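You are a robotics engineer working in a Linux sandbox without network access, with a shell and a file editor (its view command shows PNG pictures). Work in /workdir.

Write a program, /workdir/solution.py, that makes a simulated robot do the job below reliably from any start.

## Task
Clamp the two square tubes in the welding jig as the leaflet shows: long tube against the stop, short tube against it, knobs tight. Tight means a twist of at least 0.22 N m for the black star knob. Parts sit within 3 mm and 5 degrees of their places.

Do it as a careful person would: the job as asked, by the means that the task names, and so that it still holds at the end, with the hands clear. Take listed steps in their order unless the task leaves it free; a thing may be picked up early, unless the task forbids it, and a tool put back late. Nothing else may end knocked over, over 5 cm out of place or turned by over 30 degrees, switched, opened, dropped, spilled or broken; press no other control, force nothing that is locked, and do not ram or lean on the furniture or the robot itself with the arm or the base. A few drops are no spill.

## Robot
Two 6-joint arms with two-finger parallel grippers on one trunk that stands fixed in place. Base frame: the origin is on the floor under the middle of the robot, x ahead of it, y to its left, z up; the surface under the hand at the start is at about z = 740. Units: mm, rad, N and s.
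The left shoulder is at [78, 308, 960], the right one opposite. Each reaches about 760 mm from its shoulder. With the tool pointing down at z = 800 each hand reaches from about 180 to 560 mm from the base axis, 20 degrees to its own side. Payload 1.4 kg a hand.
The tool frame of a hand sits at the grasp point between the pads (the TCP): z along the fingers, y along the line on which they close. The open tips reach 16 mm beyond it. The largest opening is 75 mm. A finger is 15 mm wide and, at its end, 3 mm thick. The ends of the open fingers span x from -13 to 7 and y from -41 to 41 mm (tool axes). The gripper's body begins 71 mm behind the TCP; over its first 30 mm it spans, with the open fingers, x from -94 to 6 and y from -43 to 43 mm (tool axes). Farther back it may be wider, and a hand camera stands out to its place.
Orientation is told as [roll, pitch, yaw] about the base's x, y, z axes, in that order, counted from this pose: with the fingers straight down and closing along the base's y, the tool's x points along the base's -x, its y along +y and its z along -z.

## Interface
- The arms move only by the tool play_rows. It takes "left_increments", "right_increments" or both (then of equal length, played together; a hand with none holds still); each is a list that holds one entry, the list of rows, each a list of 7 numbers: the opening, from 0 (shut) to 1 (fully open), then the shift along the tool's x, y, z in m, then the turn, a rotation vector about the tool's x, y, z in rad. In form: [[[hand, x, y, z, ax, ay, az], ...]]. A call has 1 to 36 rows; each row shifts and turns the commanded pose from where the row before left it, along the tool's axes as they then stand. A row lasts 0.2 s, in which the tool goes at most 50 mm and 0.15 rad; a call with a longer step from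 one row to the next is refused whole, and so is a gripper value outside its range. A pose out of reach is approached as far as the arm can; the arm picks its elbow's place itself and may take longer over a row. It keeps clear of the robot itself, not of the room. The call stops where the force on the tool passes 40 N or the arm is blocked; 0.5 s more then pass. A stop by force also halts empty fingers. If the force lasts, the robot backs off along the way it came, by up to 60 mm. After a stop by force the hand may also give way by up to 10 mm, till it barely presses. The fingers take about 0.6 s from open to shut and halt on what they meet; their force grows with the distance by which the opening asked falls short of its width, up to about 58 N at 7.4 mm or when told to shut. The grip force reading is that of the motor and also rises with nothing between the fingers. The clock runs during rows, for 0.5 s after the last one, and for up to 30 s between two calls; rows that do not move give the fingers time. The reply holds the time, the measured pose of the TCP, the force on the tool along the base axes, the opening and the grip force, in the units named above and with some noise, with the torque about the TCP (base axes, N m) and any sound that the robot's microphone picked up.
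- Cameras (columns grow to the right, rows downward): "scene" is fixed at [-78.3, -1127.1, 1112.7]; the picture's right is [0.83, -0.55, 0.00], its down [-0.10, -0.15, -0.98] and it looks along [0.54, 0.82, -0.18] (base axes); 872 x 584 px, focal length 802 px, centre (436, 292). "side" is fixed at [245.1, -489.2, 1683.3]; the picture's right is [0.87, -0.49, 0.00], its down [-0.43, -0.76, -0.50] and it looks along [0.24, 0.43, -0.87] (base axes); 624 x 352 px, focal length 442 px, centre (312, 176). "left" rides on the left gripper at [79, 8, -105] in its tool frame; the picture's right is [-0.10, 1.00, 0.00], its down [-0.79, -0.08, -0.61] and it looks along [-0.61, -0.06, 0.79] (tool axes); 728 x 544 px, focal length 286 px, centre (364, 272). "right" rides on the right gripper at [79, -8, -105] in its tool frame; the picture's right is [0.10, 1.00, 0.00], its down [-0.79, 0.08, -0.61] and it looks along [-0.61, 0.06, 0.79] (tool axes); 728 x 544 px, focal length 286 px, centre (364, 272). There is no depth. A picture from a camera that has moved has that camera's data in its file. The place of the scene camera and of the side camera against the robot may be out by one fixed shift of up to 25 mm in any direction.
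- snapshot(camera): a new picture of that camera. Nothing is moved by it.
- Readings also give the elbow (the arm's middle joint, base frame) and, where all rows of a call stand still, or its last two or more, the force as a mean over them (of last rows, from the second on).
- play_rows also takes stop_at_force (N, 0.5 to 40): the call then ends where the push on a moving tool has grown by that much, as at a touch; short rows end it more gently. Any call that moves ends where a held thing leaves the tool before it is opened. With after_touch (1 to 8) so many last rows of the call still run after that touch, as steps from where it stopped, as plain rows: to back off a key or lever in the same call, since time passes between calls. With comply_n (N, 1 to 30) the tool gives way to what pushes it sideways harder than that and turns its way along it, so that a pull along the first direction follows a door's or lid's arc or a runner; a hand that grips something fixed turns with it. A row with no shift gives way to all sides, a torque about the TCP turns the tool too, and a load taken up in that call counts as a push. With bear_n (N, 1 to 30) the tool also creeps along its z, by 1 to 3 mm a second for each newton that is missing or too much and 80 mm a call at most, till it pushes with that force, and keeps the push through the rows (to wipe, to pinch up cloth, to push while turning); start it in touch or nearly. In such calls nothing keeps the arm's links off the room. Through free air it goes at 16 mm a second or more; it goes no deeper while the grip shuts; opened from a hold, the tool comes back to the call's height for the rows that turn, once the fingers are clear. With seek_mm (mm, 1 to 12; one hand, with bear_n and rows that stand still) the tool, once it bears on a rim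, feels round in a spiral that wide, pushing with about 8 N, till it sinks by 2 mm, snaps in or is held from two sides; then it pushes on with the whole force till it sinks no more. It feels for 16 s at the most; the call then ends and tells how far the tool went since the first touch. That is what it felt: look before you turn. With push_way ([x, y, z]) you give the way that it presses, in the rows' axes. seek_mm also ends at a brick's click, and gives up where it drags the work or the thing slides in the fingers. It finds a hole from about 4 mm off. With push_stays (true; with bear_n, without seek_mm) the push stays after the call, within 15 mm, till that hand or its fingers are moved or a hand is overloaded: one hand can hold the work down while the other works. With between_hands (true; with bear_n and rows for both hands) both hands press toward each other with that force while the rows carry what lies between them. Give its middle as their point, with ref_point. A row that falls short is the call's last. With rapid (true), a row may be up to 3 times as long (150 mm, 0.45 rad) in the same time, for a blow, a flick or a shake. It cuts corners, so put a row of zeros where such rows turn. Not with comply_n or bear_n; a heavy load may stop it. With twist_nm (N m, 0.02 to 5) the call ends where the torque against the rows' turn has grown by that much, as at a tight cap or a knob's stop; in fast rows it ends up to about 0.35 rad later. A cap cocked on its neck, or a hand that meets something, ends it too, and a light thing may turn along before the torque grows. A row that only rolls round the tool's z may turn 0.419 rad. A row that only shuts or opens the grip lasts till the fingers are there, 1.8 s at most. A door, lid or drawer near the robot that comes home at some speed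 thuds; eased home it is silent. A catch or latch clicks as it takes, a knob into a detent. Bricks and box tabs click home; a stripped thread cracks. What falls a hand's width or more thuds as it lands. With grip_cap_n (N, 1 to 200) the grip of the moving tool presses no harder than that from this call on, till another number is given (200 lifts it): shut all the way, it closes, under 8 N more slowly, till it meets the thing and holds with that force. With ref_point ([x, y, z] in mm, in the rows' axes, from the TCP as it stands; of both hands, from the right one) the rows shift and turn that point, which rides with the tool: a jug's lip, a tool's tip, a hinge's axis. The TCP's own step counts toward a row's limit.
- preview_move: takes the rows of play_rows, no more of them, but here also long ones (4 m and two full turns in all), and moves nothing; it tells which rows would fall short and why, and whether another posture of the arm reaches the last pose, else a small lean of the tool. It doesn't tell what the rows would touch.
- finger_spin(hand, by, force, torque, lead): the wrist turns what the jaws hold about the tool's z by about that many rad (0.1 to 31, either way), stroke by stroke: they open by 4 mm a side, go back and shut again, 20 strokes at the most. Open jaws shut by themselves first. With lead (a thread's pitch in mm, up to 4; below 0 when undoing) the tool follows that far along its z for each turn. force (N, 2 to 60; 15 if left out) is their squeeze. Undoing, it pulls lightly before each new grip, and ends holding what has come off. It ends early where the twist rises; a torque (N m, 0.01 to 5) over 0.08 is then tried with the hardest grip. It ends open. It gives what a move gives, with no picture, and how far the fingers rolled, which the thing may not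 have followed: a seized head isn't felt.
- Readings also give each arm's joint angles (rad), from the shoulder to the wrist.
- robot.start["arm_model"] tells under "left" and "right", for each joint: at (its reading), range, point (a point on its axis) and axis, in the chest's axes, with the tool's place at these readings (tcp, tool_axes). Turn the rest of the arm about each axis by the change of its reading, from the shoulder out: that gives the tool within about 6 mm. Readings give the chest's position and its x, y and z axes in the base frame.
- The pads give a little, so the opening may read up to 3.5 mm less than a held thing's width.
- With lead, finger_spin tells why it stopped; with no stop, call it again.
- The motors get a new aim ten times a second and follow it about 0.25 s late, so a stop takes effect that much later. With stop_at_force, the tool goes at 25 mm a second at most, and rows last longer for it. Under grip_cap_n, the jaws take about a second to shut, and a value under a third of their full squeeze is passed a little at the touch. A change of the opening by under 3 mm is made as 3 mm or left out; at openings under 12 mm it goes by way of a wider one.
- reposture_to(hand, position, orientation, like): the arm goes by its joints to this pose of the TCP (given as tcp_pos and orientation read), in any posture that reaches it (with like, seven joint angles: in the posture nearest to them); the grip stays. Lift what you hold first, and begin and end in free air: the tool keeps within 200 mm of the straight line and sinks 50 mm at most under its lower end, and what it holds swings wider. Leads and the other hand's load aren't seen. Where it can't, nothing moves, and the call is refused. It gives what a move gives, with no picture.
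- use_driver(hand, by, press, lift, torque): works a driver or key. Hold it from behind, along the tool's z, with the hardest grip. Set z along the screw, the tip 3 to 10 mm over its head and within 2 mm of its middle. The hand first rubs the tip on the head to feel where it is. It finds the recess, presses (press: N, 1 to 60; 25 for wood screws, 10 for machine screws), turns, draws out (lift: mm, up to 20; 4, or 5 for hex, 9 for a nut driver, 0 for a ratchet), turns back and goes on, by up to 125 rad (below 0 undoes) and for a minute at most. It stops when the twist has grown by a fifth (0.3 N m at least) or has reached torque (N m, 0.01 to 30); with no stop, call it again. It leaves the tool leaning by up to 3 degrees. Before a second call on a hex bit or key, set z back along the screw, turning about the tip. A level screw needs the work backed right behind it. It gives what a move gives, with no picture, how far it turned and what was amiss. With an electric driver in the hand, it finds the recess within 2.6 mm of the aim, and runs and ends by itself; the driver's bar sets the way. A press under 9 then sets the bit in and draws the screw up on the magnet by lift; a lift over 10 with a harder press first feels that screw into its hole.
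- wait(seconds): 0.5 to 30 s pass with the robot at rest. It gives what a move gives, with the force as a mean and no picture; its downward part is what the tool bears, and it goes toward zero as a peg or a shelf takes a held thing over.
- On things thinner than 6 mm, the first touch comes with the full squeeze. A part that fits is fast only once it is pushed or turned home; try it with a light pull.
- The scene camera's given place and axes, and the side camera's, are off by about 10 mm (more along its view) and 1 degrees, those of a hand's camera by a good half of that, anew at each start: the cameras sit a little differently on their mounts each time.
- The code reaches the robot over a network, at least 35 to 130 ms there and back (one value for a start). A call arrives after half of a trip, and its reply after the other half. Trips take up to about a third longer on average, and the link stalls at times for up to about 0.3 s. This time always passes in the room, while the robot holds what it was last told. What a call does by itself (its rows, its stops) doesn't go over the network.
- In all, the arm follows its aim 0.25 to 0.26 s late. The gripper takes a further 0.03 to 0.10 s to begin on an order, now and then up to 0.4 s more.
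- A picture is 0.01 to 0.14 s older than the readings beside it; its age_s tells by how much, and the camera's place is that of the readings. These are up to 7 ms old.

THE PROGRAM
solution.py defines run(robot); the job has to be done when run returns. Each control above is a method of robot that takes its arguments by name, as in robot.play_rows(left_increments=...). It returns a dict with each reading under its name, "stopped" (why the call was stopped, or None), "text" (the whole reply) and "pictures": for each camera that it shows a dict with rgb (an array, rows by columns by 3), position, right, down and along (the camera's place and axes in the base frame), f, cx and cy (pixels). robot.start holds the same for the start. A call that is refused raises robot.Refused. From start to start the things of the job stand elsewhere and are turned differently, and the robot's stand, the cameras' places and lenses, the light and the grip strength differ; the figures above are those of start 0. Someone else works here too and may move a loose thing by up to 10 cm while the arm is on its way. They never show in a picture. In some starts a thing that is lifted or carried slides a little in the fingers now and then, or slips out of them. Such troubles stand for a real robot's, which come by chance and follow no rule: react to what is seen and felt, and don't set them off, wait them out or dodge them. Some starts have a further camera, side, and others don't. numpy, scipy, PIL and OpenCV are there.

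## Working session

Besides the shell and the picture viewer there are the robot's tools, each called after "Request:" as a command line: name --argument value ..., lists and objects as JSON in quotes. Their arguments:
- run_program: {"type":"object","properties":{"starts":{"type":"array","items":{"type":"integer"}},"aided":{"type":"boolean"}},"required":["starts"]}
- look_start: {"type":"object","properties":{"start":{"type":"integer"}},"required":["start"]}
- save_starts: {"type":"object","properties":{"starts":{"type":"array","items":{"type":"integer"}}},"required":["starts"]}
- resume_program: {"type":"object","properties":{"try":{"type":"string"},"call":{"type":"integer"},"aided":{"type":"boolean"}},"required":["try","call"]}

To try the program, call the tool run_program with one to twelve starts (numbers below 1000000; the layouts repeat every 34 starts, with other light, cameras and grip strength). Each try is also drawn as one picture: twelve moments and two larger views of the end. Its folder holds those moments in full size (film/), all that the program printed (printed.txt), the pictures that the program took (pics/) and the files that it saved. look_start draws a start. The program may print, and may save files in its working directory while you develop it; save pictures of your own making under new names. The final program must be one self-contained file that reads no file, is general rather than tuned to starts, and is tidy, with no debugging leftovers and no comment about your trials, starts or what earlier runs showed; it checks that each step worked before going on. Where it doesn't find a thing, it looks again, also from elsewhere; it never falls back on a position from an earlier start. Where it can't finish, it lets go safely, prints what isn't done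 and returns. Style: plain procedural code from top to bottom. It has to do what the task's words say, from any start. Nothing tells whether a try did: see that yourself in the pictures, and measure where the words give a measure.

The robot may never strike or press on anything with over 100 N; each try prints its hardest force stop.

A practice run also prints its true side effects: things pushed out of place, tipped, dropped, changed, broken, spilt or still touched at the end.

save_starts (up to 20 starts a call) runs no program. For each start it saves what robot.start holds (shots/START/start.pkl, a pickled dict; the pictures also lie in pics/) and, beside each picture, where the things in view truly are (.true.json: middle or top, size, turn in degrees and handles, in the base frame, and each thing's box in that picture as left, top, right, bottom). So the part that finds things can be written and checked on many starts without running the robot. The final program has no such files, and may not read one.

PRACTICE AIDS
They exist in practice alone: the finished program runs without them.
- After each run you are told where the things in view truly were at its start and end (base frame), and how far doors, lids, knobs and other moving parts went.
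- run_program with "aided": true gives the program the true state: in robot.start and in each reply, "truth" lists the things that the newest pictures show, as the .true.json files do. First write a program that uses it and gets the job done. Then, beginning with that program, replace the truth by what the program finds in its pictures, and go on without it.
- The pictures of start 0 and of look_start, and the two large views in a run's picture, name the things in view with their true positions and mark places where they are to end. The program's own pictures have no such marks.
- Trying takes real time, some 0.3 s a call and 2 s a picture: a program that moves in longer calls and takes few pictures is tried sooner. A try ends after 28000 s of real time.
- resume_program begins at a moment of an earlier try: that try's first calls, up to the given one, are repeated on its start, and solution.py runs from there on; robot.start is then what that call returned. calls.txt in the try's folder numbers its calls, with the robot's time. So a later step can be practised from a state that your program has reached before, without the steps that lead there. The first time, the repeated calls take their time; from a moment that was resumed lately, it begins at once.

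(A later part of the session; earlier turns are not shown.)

```bash
cd /workdir && cat src/e_move.py; cat dbg.py; cat dev.py; cat t15.py; cat x7.py
```

```text
# ---------------------------------------------------------------- keeping clear

MAP_LOW, MAP_STEP, MAP_SIZE = np.array([-600.0, -900.0]), 2.0, (600, 900)


def map_cells(points):
    return np.clip(((points[..., :2] - MAP_LOW) / MAP_STEP).round().astype(int), 0, np.array(MAP_SIZE) - 1)


def height_map(cell, margin, without=()):
    """How high things stand at each place, each widened by the margin."""
    bodies = [carry(thing.pose, body.corners) for thing in cell.things if thing not in without
              for body in SHAPES[thing.kind].solids]
    bodies.append(carry(cell.arms[0].base, BEAM.corners))
    heights = np.full(MAP_SIZE, BENCH, np.float32)
    for corners in sorted(bodies, key=lambda corners: corners[:, 2].max()):
        outline = cv2.convexHull(map_cells(corners)[:, ::-1].astype(np.int32))
        cv2.fillConvexPoly(heights, outline, float(corners[:, 2].max()))
    reach = round(margin / MAP_STEP)
    return np.maximum(cv2.dilate(heights, (disc(reach, reach) > 0).astype(np.uint8)), cell.ground)


def clearance(heights, poses, points):
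    """For each pose, how far its lowest point stays above the map."""
    gaps, points = np.empty(len(poses)), np.c_[points, np.ones(len(points))].T.astype(np.float32)
    on_map = (np.linalg.inv(frame([*MAP_LOW, 0], np.diag([MAP_STEP, MAP_STEP, 1]))) @ poses).astype(np.float32)
    for start in range(0, len(poses), 100):
        rows, columns, levels = (on_map[start:start + 100, axis] @ points for axis in range(3))
        under = cv2.remap(heights, columns, rows, cv2.INTER_NEAREST, borderMode=cv2.BORDER_REPLICATE)
        gaps[start:start + 100] = (levels - under).min(1)
    return gaps


def outline_of(arm):
    """Points on the hand and on what it holds, in the tool frame."""
    points = hand_points(round(max(arm.width, arm.opening)))
    if arm.held:
        points = np.vstack([points, carry(arm.grip, SHAPES[arm.held.kind].edges[::3, :3])])
    return points


def eased(arm, poses):
    """Readings for the poses, each leaned about its TCP by as little as puts it in reach."""
    leans = np.repeat(np.r_[np.arange(0, 10, 0.25), np.arange(10, 50.0)], 2) * np.tile([-DEG, DEG], 80)
    outward = poses[:, :3, 3] - carry(arm.base, shoulder(arm.hand))
    facing = spins(2, np.arctan2(outward[:, 1], outward[:, 0]))[:, None]
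    axes = facing @ spins(1, leans) @ np.swapaxes(facing, 2, 3) @ poses[:, None, :3, :3]
    joints, reachable = solve(arm, frames(poses[:, None, :3, 3], axes))
    rows, first = np.arange(len(poses)), reachable.argmax(1)
    return joints[rows, first], reachable[rows, first]


def straight(start, end, step):
    """Poses on the way from start to end, without the start."""
    change = difference(end, start, np.zeros(3))
    count = int(np.ceil(max(size(change[:3]), 200 * size(change[3:]), 1e-3) / step))
    return np.array([nudged(start, change * k / count, start[:3, 3]) for k in range(1, count + 1)])


def divided(hand, waypoints, pace):
    """A path through the waypoints in joint space, in steps that one row can take."""
    path = [waypoints[0]]
    for end in waypoints[1:]:
        for count in range(1, 200):
            piece = np.linspace(path[-1], end, count + 1)
            steps = rows_between(forward(hand, piece))
            if max(np.linalg.norm(steps[:, :3], axis=1).max() / 0.048,
                   np.linalg.norm(steps[:, 3:], axis=1).max() / 0.145) < pace:
                break
        path += list(piece[1:])


def rows_between(poses):
    steps = np.linalg.inv(poses[:-1]) @ poses[1:]
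    return np.c_[steps[:, :3, 3] / 1000, rotation_vector(steps[:, :3, :3])]


def rising(arm, joints, rise):
    """Waypoints straight up from these readings, as far as the arm gets."""
    lifts = np.outer(np.arange(20, rise + 1, 20), Z)
    if not len(lifts):
        return [joints]
    path, reachable = eased(arm, shifted(true_tool(arm, joints), lifts))
    return [joints, *path[np.cumprod(reachable) > 0]]


def route(cell, arm, goal, margin=14):
    """Waypoints to the goal that go up, across and down as far as the things between ask for."""
    heights, points = height_map(cell, margin, [arm.held]), outline_of(arm)
    best, widest = None, -np.inf
    for out, back in sorted(itertools.product((0, 40, 80, 140), repeat=2), key=sum):
        ascent, descent = rising(arm, arm.joints, out), rising(arm, goal, back)[::-1]
        for arch in (0, 0.2, 0.4):
            across = [ascent[-1], descent[0]]
            if arch:
                across.insert(1, np.mean(across, axis=0) - [0, arch, 0, 0, 0, 0])
            path = divided(arm.hand, across, 0.5)
            gap = min(clearance(heights, true_tool(arm, path), points).min(), body_gap(arm.hand, path).min() + 8)
            if gap > widest + 2:
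                best, widest = ascent[:-1] + across + descent[1:], gap
            if gap > 16:
                return best
    if widest < 0 and margin > 4:
        return route(cell, arm, goal, 4)
    if widest < 0:
        raise Trouble("no free way for the %s arm" % arm.hand)
    return best


# ---------------------------------------------------------------- moving

def note(arm, reply):
    """Take in the readings of a reply."""
    axes = Rotation.from_euler("xyz", reply[arm.hand + "_orientation"]).as_matrix() @ TOOL_DOWN
    arm.joints = refined(arm.hand, joints_read(arm.hand, reply), frame(reply[arm.hand + "_tcp_pos"], axes))
    arm.width = reply[arm.hand + "_gripper_width"]
    arm.force = np.array(reply[arm.hand + "_wrist_force"])
    arm.reply = reply
    return reply


def play(arm, aims, **options):
    """Lead the arm through commanded poses in the base frame. Tells whether it went all the way."""
    steps = rows_between(np.array([arm.aim, *aims]))
    rows = np.c_[np.full(len(steps), arm.opening / FULL_OPENING), steps].tolist()
    for start in range(0, len(rows), 36):
        reply = note(arm, arm.robot.play_rows(**{arm.hand + "_increments": [rows[start:start + 36]]}, **options))
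        if reply["stopped"] or "short" in reply["text"]:
            log("  stopped:", reply["stopped"], [line for line in reply["text"].split("\n") if "short" in line])  #DBG
            arm.aim, arm.aim_known = forward(arm.hand, arm.joints), False
            return False
    arm.aim = aims[-1]
    return True


def follow(arm, waypoints, pace=1.0, free=True, **options):
    """Go through readings, commanding ahead of them by what the joints' friction holds back.

    What is left over at the end of a move through free air is made up for in the next ones.
    """
    path = np.array([arm.joints, *waypoints])
    commands = [backward(arm.hand, arm.aim)]
    for before, after in zip(path, path[1:]):
        arm.sense = np.where(np.abs(after - before) > 1e-3, np.sign(after - before), arm.sense)
        commands.append(after + FRICTION_LAG * arm.sense)
    aims = list(forward(arm.hand, divided(arm.hand, commands, pace)[1:]))
    if not play(arm, aims + aims[-1:] * 2, **options):
        return False
    if free:
        arm.aim = forward(arm.hand, commands[-1] + (0.4 if arm.aim_known else 1) * (arm.joints - path[-1]))
        arm.aim_known = True
    return True


def tool_of(arm):
    return true_tool(arm, arm.joints, arm.sense)


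def glide(arm, tool, pace=0.4, **options):
    """Move the tool on a straight line."""
    joints, reachable = eased(arm, straight(tool_of(arm), tool, 18))
    if not reachable[0]:
        raise Trouble("the %s arm is at the end of its reach" % arm.hand)
    return follow(arm, joints[np.cumprod(reachable) > 0], pace, **options)


def set_fingers(arm, opening):
    arm.opening = min(opening, FULL_OPENING)
    play(arm, [arm.aim] * 2)


def travel(cell, arm, goal):
    for _ in range(3):
        unhindered = follow(arm, route(cell, arm, goal)[1:], 0.7 if arm.held else 1.0)
        if arm.held:
            check_held(cell, arm)
        if unhindered and np.abs(arm.joints - goal).max() < 0.1:
            return
    raise Trouble("the %s arm is held up" % arm.hand)


def travel_above(cell, arm, tool, height):
    joints, reachable = eased(arm, shifted(tool, height * Z)[None])
    if not reachable[0]:
        raise Trouble("a place is out of the %s arm's reach" % arm.hand)
    travel(cell, arm, joints[0])


def park(cell, arm):
    travel(cell, arm, backward(arm.hand, frame([250, 490 * SIDE[arm.hand], 990], TOOL_DOWN)))


def take_turn(cell, arm):
    """Get the other arm out of the way."""
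    if cell.working not in (None, arm):
        park(cell, cell.working)
    cell.working = arm


def look(arm):
    return make_view(arm, arm.robot.snapshot(camera=arm.hand)["pictures"][arm.hand])


def look_from(cell, arm, joints):
    """Take a picture from this posture, or from as near to it as the arm gets."""
    with contextlib.suppress(Trouble):
        travel(cell, arm, joints)
    return look(arm)


def viewpoints(cell, arm, target, near, far, steep):
    """Free postures that show the target ahead of the fingers, and the directions it is seen from."""
    count, draw = 2500, cell.random.uniform
    axes = spins(2, draw(-PI, PI, count)) @ spins(1, draw(-1.1, 0.7, count)) @ spins(0, draw(-0.7, 0.7, count)) @ TOOL_DOWN
    mount = camera_mount(arm.hand, arm.flaws)
    sight = unit(np.c_[draw(-0.25, 0.25, count), draw(-0.55, -0.35, count), np.ones(count)]) @ mount[:3, :3].T
    offsets = mount[:3, 3] + sight * draw(near, far, (count, 1))
    poses = frames(target - np.einsum("nij,nj->ni", axes, offsets), axes)
    directions = -np.einsum("nij,nj->ni", axes, sight)
    joints, good = solve(arm, poses)
    good &= (directions[:, 2] > steep) & (joints[:, 2] > JOINT_LOW[2] + 0.08) & (body_gap(arm.hand, joints) > 20)
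    good[good] = clearance(height_map(cell, 24), poses[good], hand_points(FULL_OPENING)[::2]) > 24
    if good.sum() < 5 and far < 600:
        return viewpoints(cell, arm, target, near, far + 50, steep - 0.05)
    if not good.any():
        raise Trouble("the %s hand can't get a view" % arm.hand)
    return joints[good], directions[good]


def lock_on_plate(cell, arm):
    """Find the plate and set the arm's base frame by it."""
    target, reach = np.zeros(3), 240
    for attempt in range(10):
        joints, directions = viewpoints(cell, arm, target, 300, 360, 0.8)
        view = look_from(cell, arm, joints[np.argmax(directions[:, 2] - 0.1 * np.abs(joints - arm.joints).max(1))])
        fit = find_plate(view, target, reach)
        log("plate", arm.hand, fit.score, fit.count, fit.pose[:3, 3])  #DBG
        if fit.score < 0.55 or fit.count < 150:
            target, reach = np.r_[cell.random.uniform(-1, 1, 2) * [100, 200], 0], 240
            continue
        arm.base = spun(Z, -heading(fit.pose)) @ frame(-fit.pose[:3, 3] * [1, 1, 0]) @ arm.base
        if size(fit.pose[:2, 3]) < 35 and abs(heading(fit.pose)) < 0.2 and fit.score > 0.7:
            return
        target, reach = np.zeros(3), 120
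    raise Trouble("the jig's plate is not to be seen")


def gauge_arm(cell, arm):
    """Look at the plate from postures that differ widely, and calibrate the arm. Returns the views."""
    joints, directions = viewpoints(cell, arm, np.zeros(3), 190, 330, 0.6)
    spaced = np.c_[joints * [2, 1, 1, 1, 1.5, 0.8], directions]
    chosen, views = [directions[:, 2].argmax()], []
    while len(chosen) < 20:
        chosen.append(np.linalg.norm(spaced[:, None] - spaced[chosen], axis=2).min(1).argmax())
    while chosen and len(arm.sightings) < 12:
        wanted = chosen[:12 - len(arm.sightings)]
        nearest = min(wanted, key=lambda k: np.abs(joints[k] - arm.joints).max())
        chosen.remove(nearest)
        views.append(look_from(cell, arm, joints[nearest]))
        fit = find_plate(views[-1], np.zeros(3), 30)
        if fit.score > 0.6 and fit.count > 150 and abs(heading(fit.pose)) < 0.3:
            sight_plate(arm, views[-1], fit)
            calibrate(arm)
        log("gauge", arm.hand, fit.score, fit.count, fit.pose[:3, 3])  #DBG
    if len(arm.sightings) < 6:
        raise Trouble("the %s arm can't be calibrated on the plate" % arm.hand)
    log("flaws", arm.misfit, arm.flaws[:3], arm.flaws[3:21] / DEG, arm.flaws[21:24], arm.flaws[24:] / DEG)  #DBG
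    return views


def set_up(robot):
    fixtures = [Record(kind=kind, pose=np.eye(4), halo=halo, placed=True) for kind, halo in (("plate", 0), ("leaflet", -60))]
    cell = Record(arms=[], things=fixtures, ground=STUD_TOP + 10, working=None, last_seen={},
                  random=np.random.default_rng(0))
    for hand in HANDS:
        arm = Record(robot=robot, hand=hand, base=frame([-465, -80, BENCH - 740]), flaws=USUAL_FLAWS.copy(),
                     sightings=[], sense=np.zeros(6), opening=FULL_OPENING, held=None, grip=None, aim_known=False)
        note(arm, robot.start)
        arm.aim = forward(hand, arm.joints)
        cell.arms.append(arm)
    return cell


def look_at(cell, arm, target, near, far, count, steep=0.6):
    """Take pictures of a place from directions that differ."""
    joints, directions = viewpoints(cell, arm, target, near, far, steep)
    taken, views = [], []
    for _ in range(count):
        novelty = np.min([np.linalg.norm(directions - other, axis=1) for other in taken + [-Z]], axis=0)
        merit = np.minimum(novelty, 0.75) + 0.4 * directions[:, 2] - 0.1 * np.abs(joints - arm.joints).max(1)
        choice = merit.argmax()
        taken.append(directions[choice])
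        views.append(look_from(cell, arm, joints[choice]))
    return views


import pickle,time
np.set_printoptions(suppress=True,precision=2,linewidth=220)
import sys as _sys
LOGFILE=_sys.stdout if 'OFFLINE' in globals() else open('log.txt','w')
def log(*a):
    print(*[round(float(x),2) if isinstance(x,(float,np.floating)) else x for x in a],file=LOGFILE,flush=True)
def pack_view(v):
    d={k:x for k,x in v.__dict__.items() if k not in('image','clear','hand','arm','held') and not k.startswith('_')}
    d['jpg']=cv2.imencode('.webp',v.image,[cv2.IMWRITE_WEBP_QUALITY,101])[1];d['mask']=cv2.imencode('.png',v.clear.astype(np.uint8))[1]
    d['h']=v.arm.hand;d['held']=[(t.kind,t.pose) for t in v.held];d['solids']=[(b.corners,b.planes) for b in v.hand]
    return d
NVIEWS=[0]
def keep(v):
    NVIEWS[0]+=1
    with open('views.pkl','ab' if NVIEWS[0]>1 else 'wb') as f:pickle.dump(pack_view(v),f)
def plain(t):return {k:x for k,x in t.__dict__.items() if isinstance(x,(str,float,int,bool,np.ndarray,np.generic,type(None)))}
def dump(cell,name='cell.pkl',first=0):
    pickle.dump(dict(views=[],arms=[dict(plain(a),sightings=[s.__dict__ for s in a.sightings]) for a in cell.arms],
        things=[plain(t) for t in cell.things],working=cell.working and cell.working.hand,ground=cell.ground),open(name,'wb'))
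class Counted:
    def __init__(s,robot,n=0):s.robot=robot;s.n=n;s.start=robot.start;s.Refused=robot.Refused
    def __getattr__(s,name):
        f=getattr(s.robot,name)
        def g(**k):
            s.n+=1;return f(**k)
        return g
def checkpoint(cell,tag=''):
    for a in cell.arms:
        if a.held:a.heldi=cell.things.index(a.held)
    n=cell.arms[0].robot.n;log('== checkpoint',n,tag,'t',cell.arms[0].reply['time_s'],cell.arms[1].reply['time_s'],'views',NVIEWS[0],'MB',__import__('resource').getrusage(0).ru_maxrss//1000,'cpu',time.process_time());dump(cell,'state%d.pkl'%n)
def restore(robot,path):
    d=pickle.load(open(path,'rb'));robot=Counted(robot,int(path.split('state')[1][:-4]))
    cell=Record(arms=[],things=[Record(**t) for t in d['things']],views=[],ground=d['ground'],working=None,last_seen={},random=np.random.default_rng(0))
    for a in d['arms']:
        arm=Record(**a);arm.robot=robot;arm.sightings=[Record(**s) for s in arm.sightings];arm.reply=dict(time_s=0);cell.arms.append(arm)
        if arm.hand==d['working']:cell.working=arm
        if 'held' not in a:arm.held=cell.things[arm.heldi]
    return cell
import glob,pickle,sys,os
def load(names=None):
    ns={'OFFLINE':1}
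    for f in sorted(glob.glob('/workdir/src/*.py')):
        if names is None or os.path.basename(f)[0] in names: exec(compile(open(f).read(),f,'exec'),ns)
    exec(open('/workdir/dbg.py').read(),ns)
    return ns
def overlay(ns,view,items,half=None,centre=None,k=4,gamma=.7,others=()):
    import numpy as np,cv2
    im=np.clip(255*(np.maximum(view.image[...,::-1],0)/255.)**gamma,0,255).astype(np.uint8)
    o=np.zeros(2)
    if half:
        c=ns['project'](view,np.array([centre]))[0][0].round().astype(int);c=np.clip(c,-half,[728+half,544+half]);o=c-half
        im=cv2.warpAffine(im,np.float32([[1,0,-o[0]],[0,1,-o[1]]]),(2*half,2*half))
    im=cv2.resize(im,None,fx=k,fy=k,interpolation=cv2.INTER_CUBIC)
    for model,pose in items:
        e=ns['visible_edges'](view,model,pose,others)
        for u in ns['project'](view,ns['carry'](pose,e[:,:3]))[0]:
            cv2.circle(im,tuple((((u-o+.5)*k-.5)*4).round().astype(int).tolist()),4 if k>=2 else 2,(0,255,0),-1,cv2.LINE_AA,2)
    return im

def loadcell(ns,path,views=None):
    views=path.endswith('cell.pkl') if views is None else views
    import numpy as np,cv2
    R=ns['Record'];d=pickle.load(open(path,'rb'))
    cell=R(arms=[R(hand=a['hand'],base=a['base'],flaws=a['flaws'],sightings=[R(**s) for s in a['sightings']],held=None,width=75,opening=75,sense=np.zeros(6)) for a in d['arms']],things=[R(**t) for t in d['things']],views=[],ground=-26.,working=None,last_seen={},random=np.random.default_rng(0))
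    vp=os.path.dirname(path)+'/views.pkl'
    if views and os.path.exists(vp):
        f=open(vp,'rb')
        while f.peek(1):d['views'].append(pickle.load(f))
    for v in d['views']:
        v=dict(v);im=cv2.imdecode(v.pop('jpg'),1);m=cv2.imdecode(v.pop('mask'),0)>0
        v['held']=[R(kind=k,pose=p,halo=1.5) for k,p in v['held']];v['hand']=[R(corners=c,planes=p) for c,p in v.pop('solids')]
        cell.views.append(R(image=im,clear=m,arm=cell.arms[v['h']=='right'],**v))
    return cell
def recal(ns,cell):
    for v in cell.views:
        v.tool=ns['true_tool'](v.arm,v.joints,v.sense);v.camera=v.tool@ns['camera_mount'](v.arm.hand,v.arm.flaws)
def show(v,g=.7):
    import numpy as np
    return np.clip(255*(v.image[...,::-1]/255.)**g,0,255).astype(np.uint8)
def truth(s):
    import numpy as np
    from truth import things
    T=things(s%34);pl=np.array([t for t in T if 'plate' in t['name']][0]['centre']);pl[2]=766;out=[]
    for t in T:
        n=t['name'];k='long tube' if 'long' in n else 'short tube' if 'short' in n else n.split()[-1]
        if k not in('leaflet','plate') and not any(o[0]==k and np.linalg.norm(o[1]+pl-t['centre'])<6 for o in out):out.append((k,np.array(t['centre'])-pl,t['yaw'],t['tilt']))
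    return out
from dev import *
ns=load();globals().update(ns)
def ready(path):
    if os.path.exists(f'{path}/things.pkl'):
        c=loadcell(ns,f'{path}/cell.pkl')
        if os.path.exists(f'{path}/flaws.pkl'):
            for arm,f in zip(c.arms,pickle.load(open(f'{path}/flaws.pkl','rb'))):arm.flaws=f
        c.things=[Record(**t) for t in pickle.load(open(f'{path}/things.pkl','rb'))]
    else:c=loadcell(ns,min(glob.glob(f'{path}/state*.pkl'),key=lambda f:int(f.split('state')[-1][:-4])))
    for t in c.things[2:]:t.pose=grounded(c,t.kind,t.pose)
    return c
if __name__=='__main__':
  for path in sys.argv[1:]:
    c=ready(path);print(path)
    for kind,goal in STEPS:
        t0=time.time();entry=shifted(goal,-TUBE_GAP*goal[:3,0]*(kind in TUBES))
        plans=[plan_transfer(c,t,entry,0) for t in c.things if t.kind==kind and not t.placed]
        p=min(plans,key=lambda p:p.cost)
        if time.time()-t0>5 or p.cost>4:print('  %-10s'%kind,'%.1fs'%(time.time()-t0),np.array([q.cost for q in plans]),p.arm.hand,'direct' if p.direct else 'VIA','w',p.width,'tilt %.0f lean %.0f'%(np.arcsin(p.tool[2,0])/DEG,np.arcsin(p.tool[2,1])/DEG),'slope %.0f'%(slope(p.thing.pose)/DEG),p.thing.pose[:3,3],flush=True)
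        p.thing.pose=goal;p.thing.placed=True
        if kind=='knob':
            q=plan_strokes(c,p.thing,goal)
            if q.cost>2:print('   strokes',q.cost,q.arm.hand,q.start,q.end)
import os,glob as _g
def run(robot):
    p=[float(x) for x in robot.start['right_tcp_pos']+robot.start['left_tcp_pos']]
    for path,first,last in CASES:
        cell=restore(robot,path)
        if all(size(forward(a.hand,a.joints)[:3,3]-robot.start[a.hand+'_tcp_pos'])<3 for a in cell.arms):break
    else:raise Exception('no state')
    note(cell.working,robot.start)
    try:
        for kind,goal in STEPS[first:last]:
            install(cell,kind,goal);checkpoint(cell,kind)
    except Trouble as t:print('TROUBLE',t)
    finally:dump(cell)
CASES=[('/workdir/runs/020_start0/state401.pkl',5,7),('/workdir/runs/020_start5/state251.pkl',5,7)]
```

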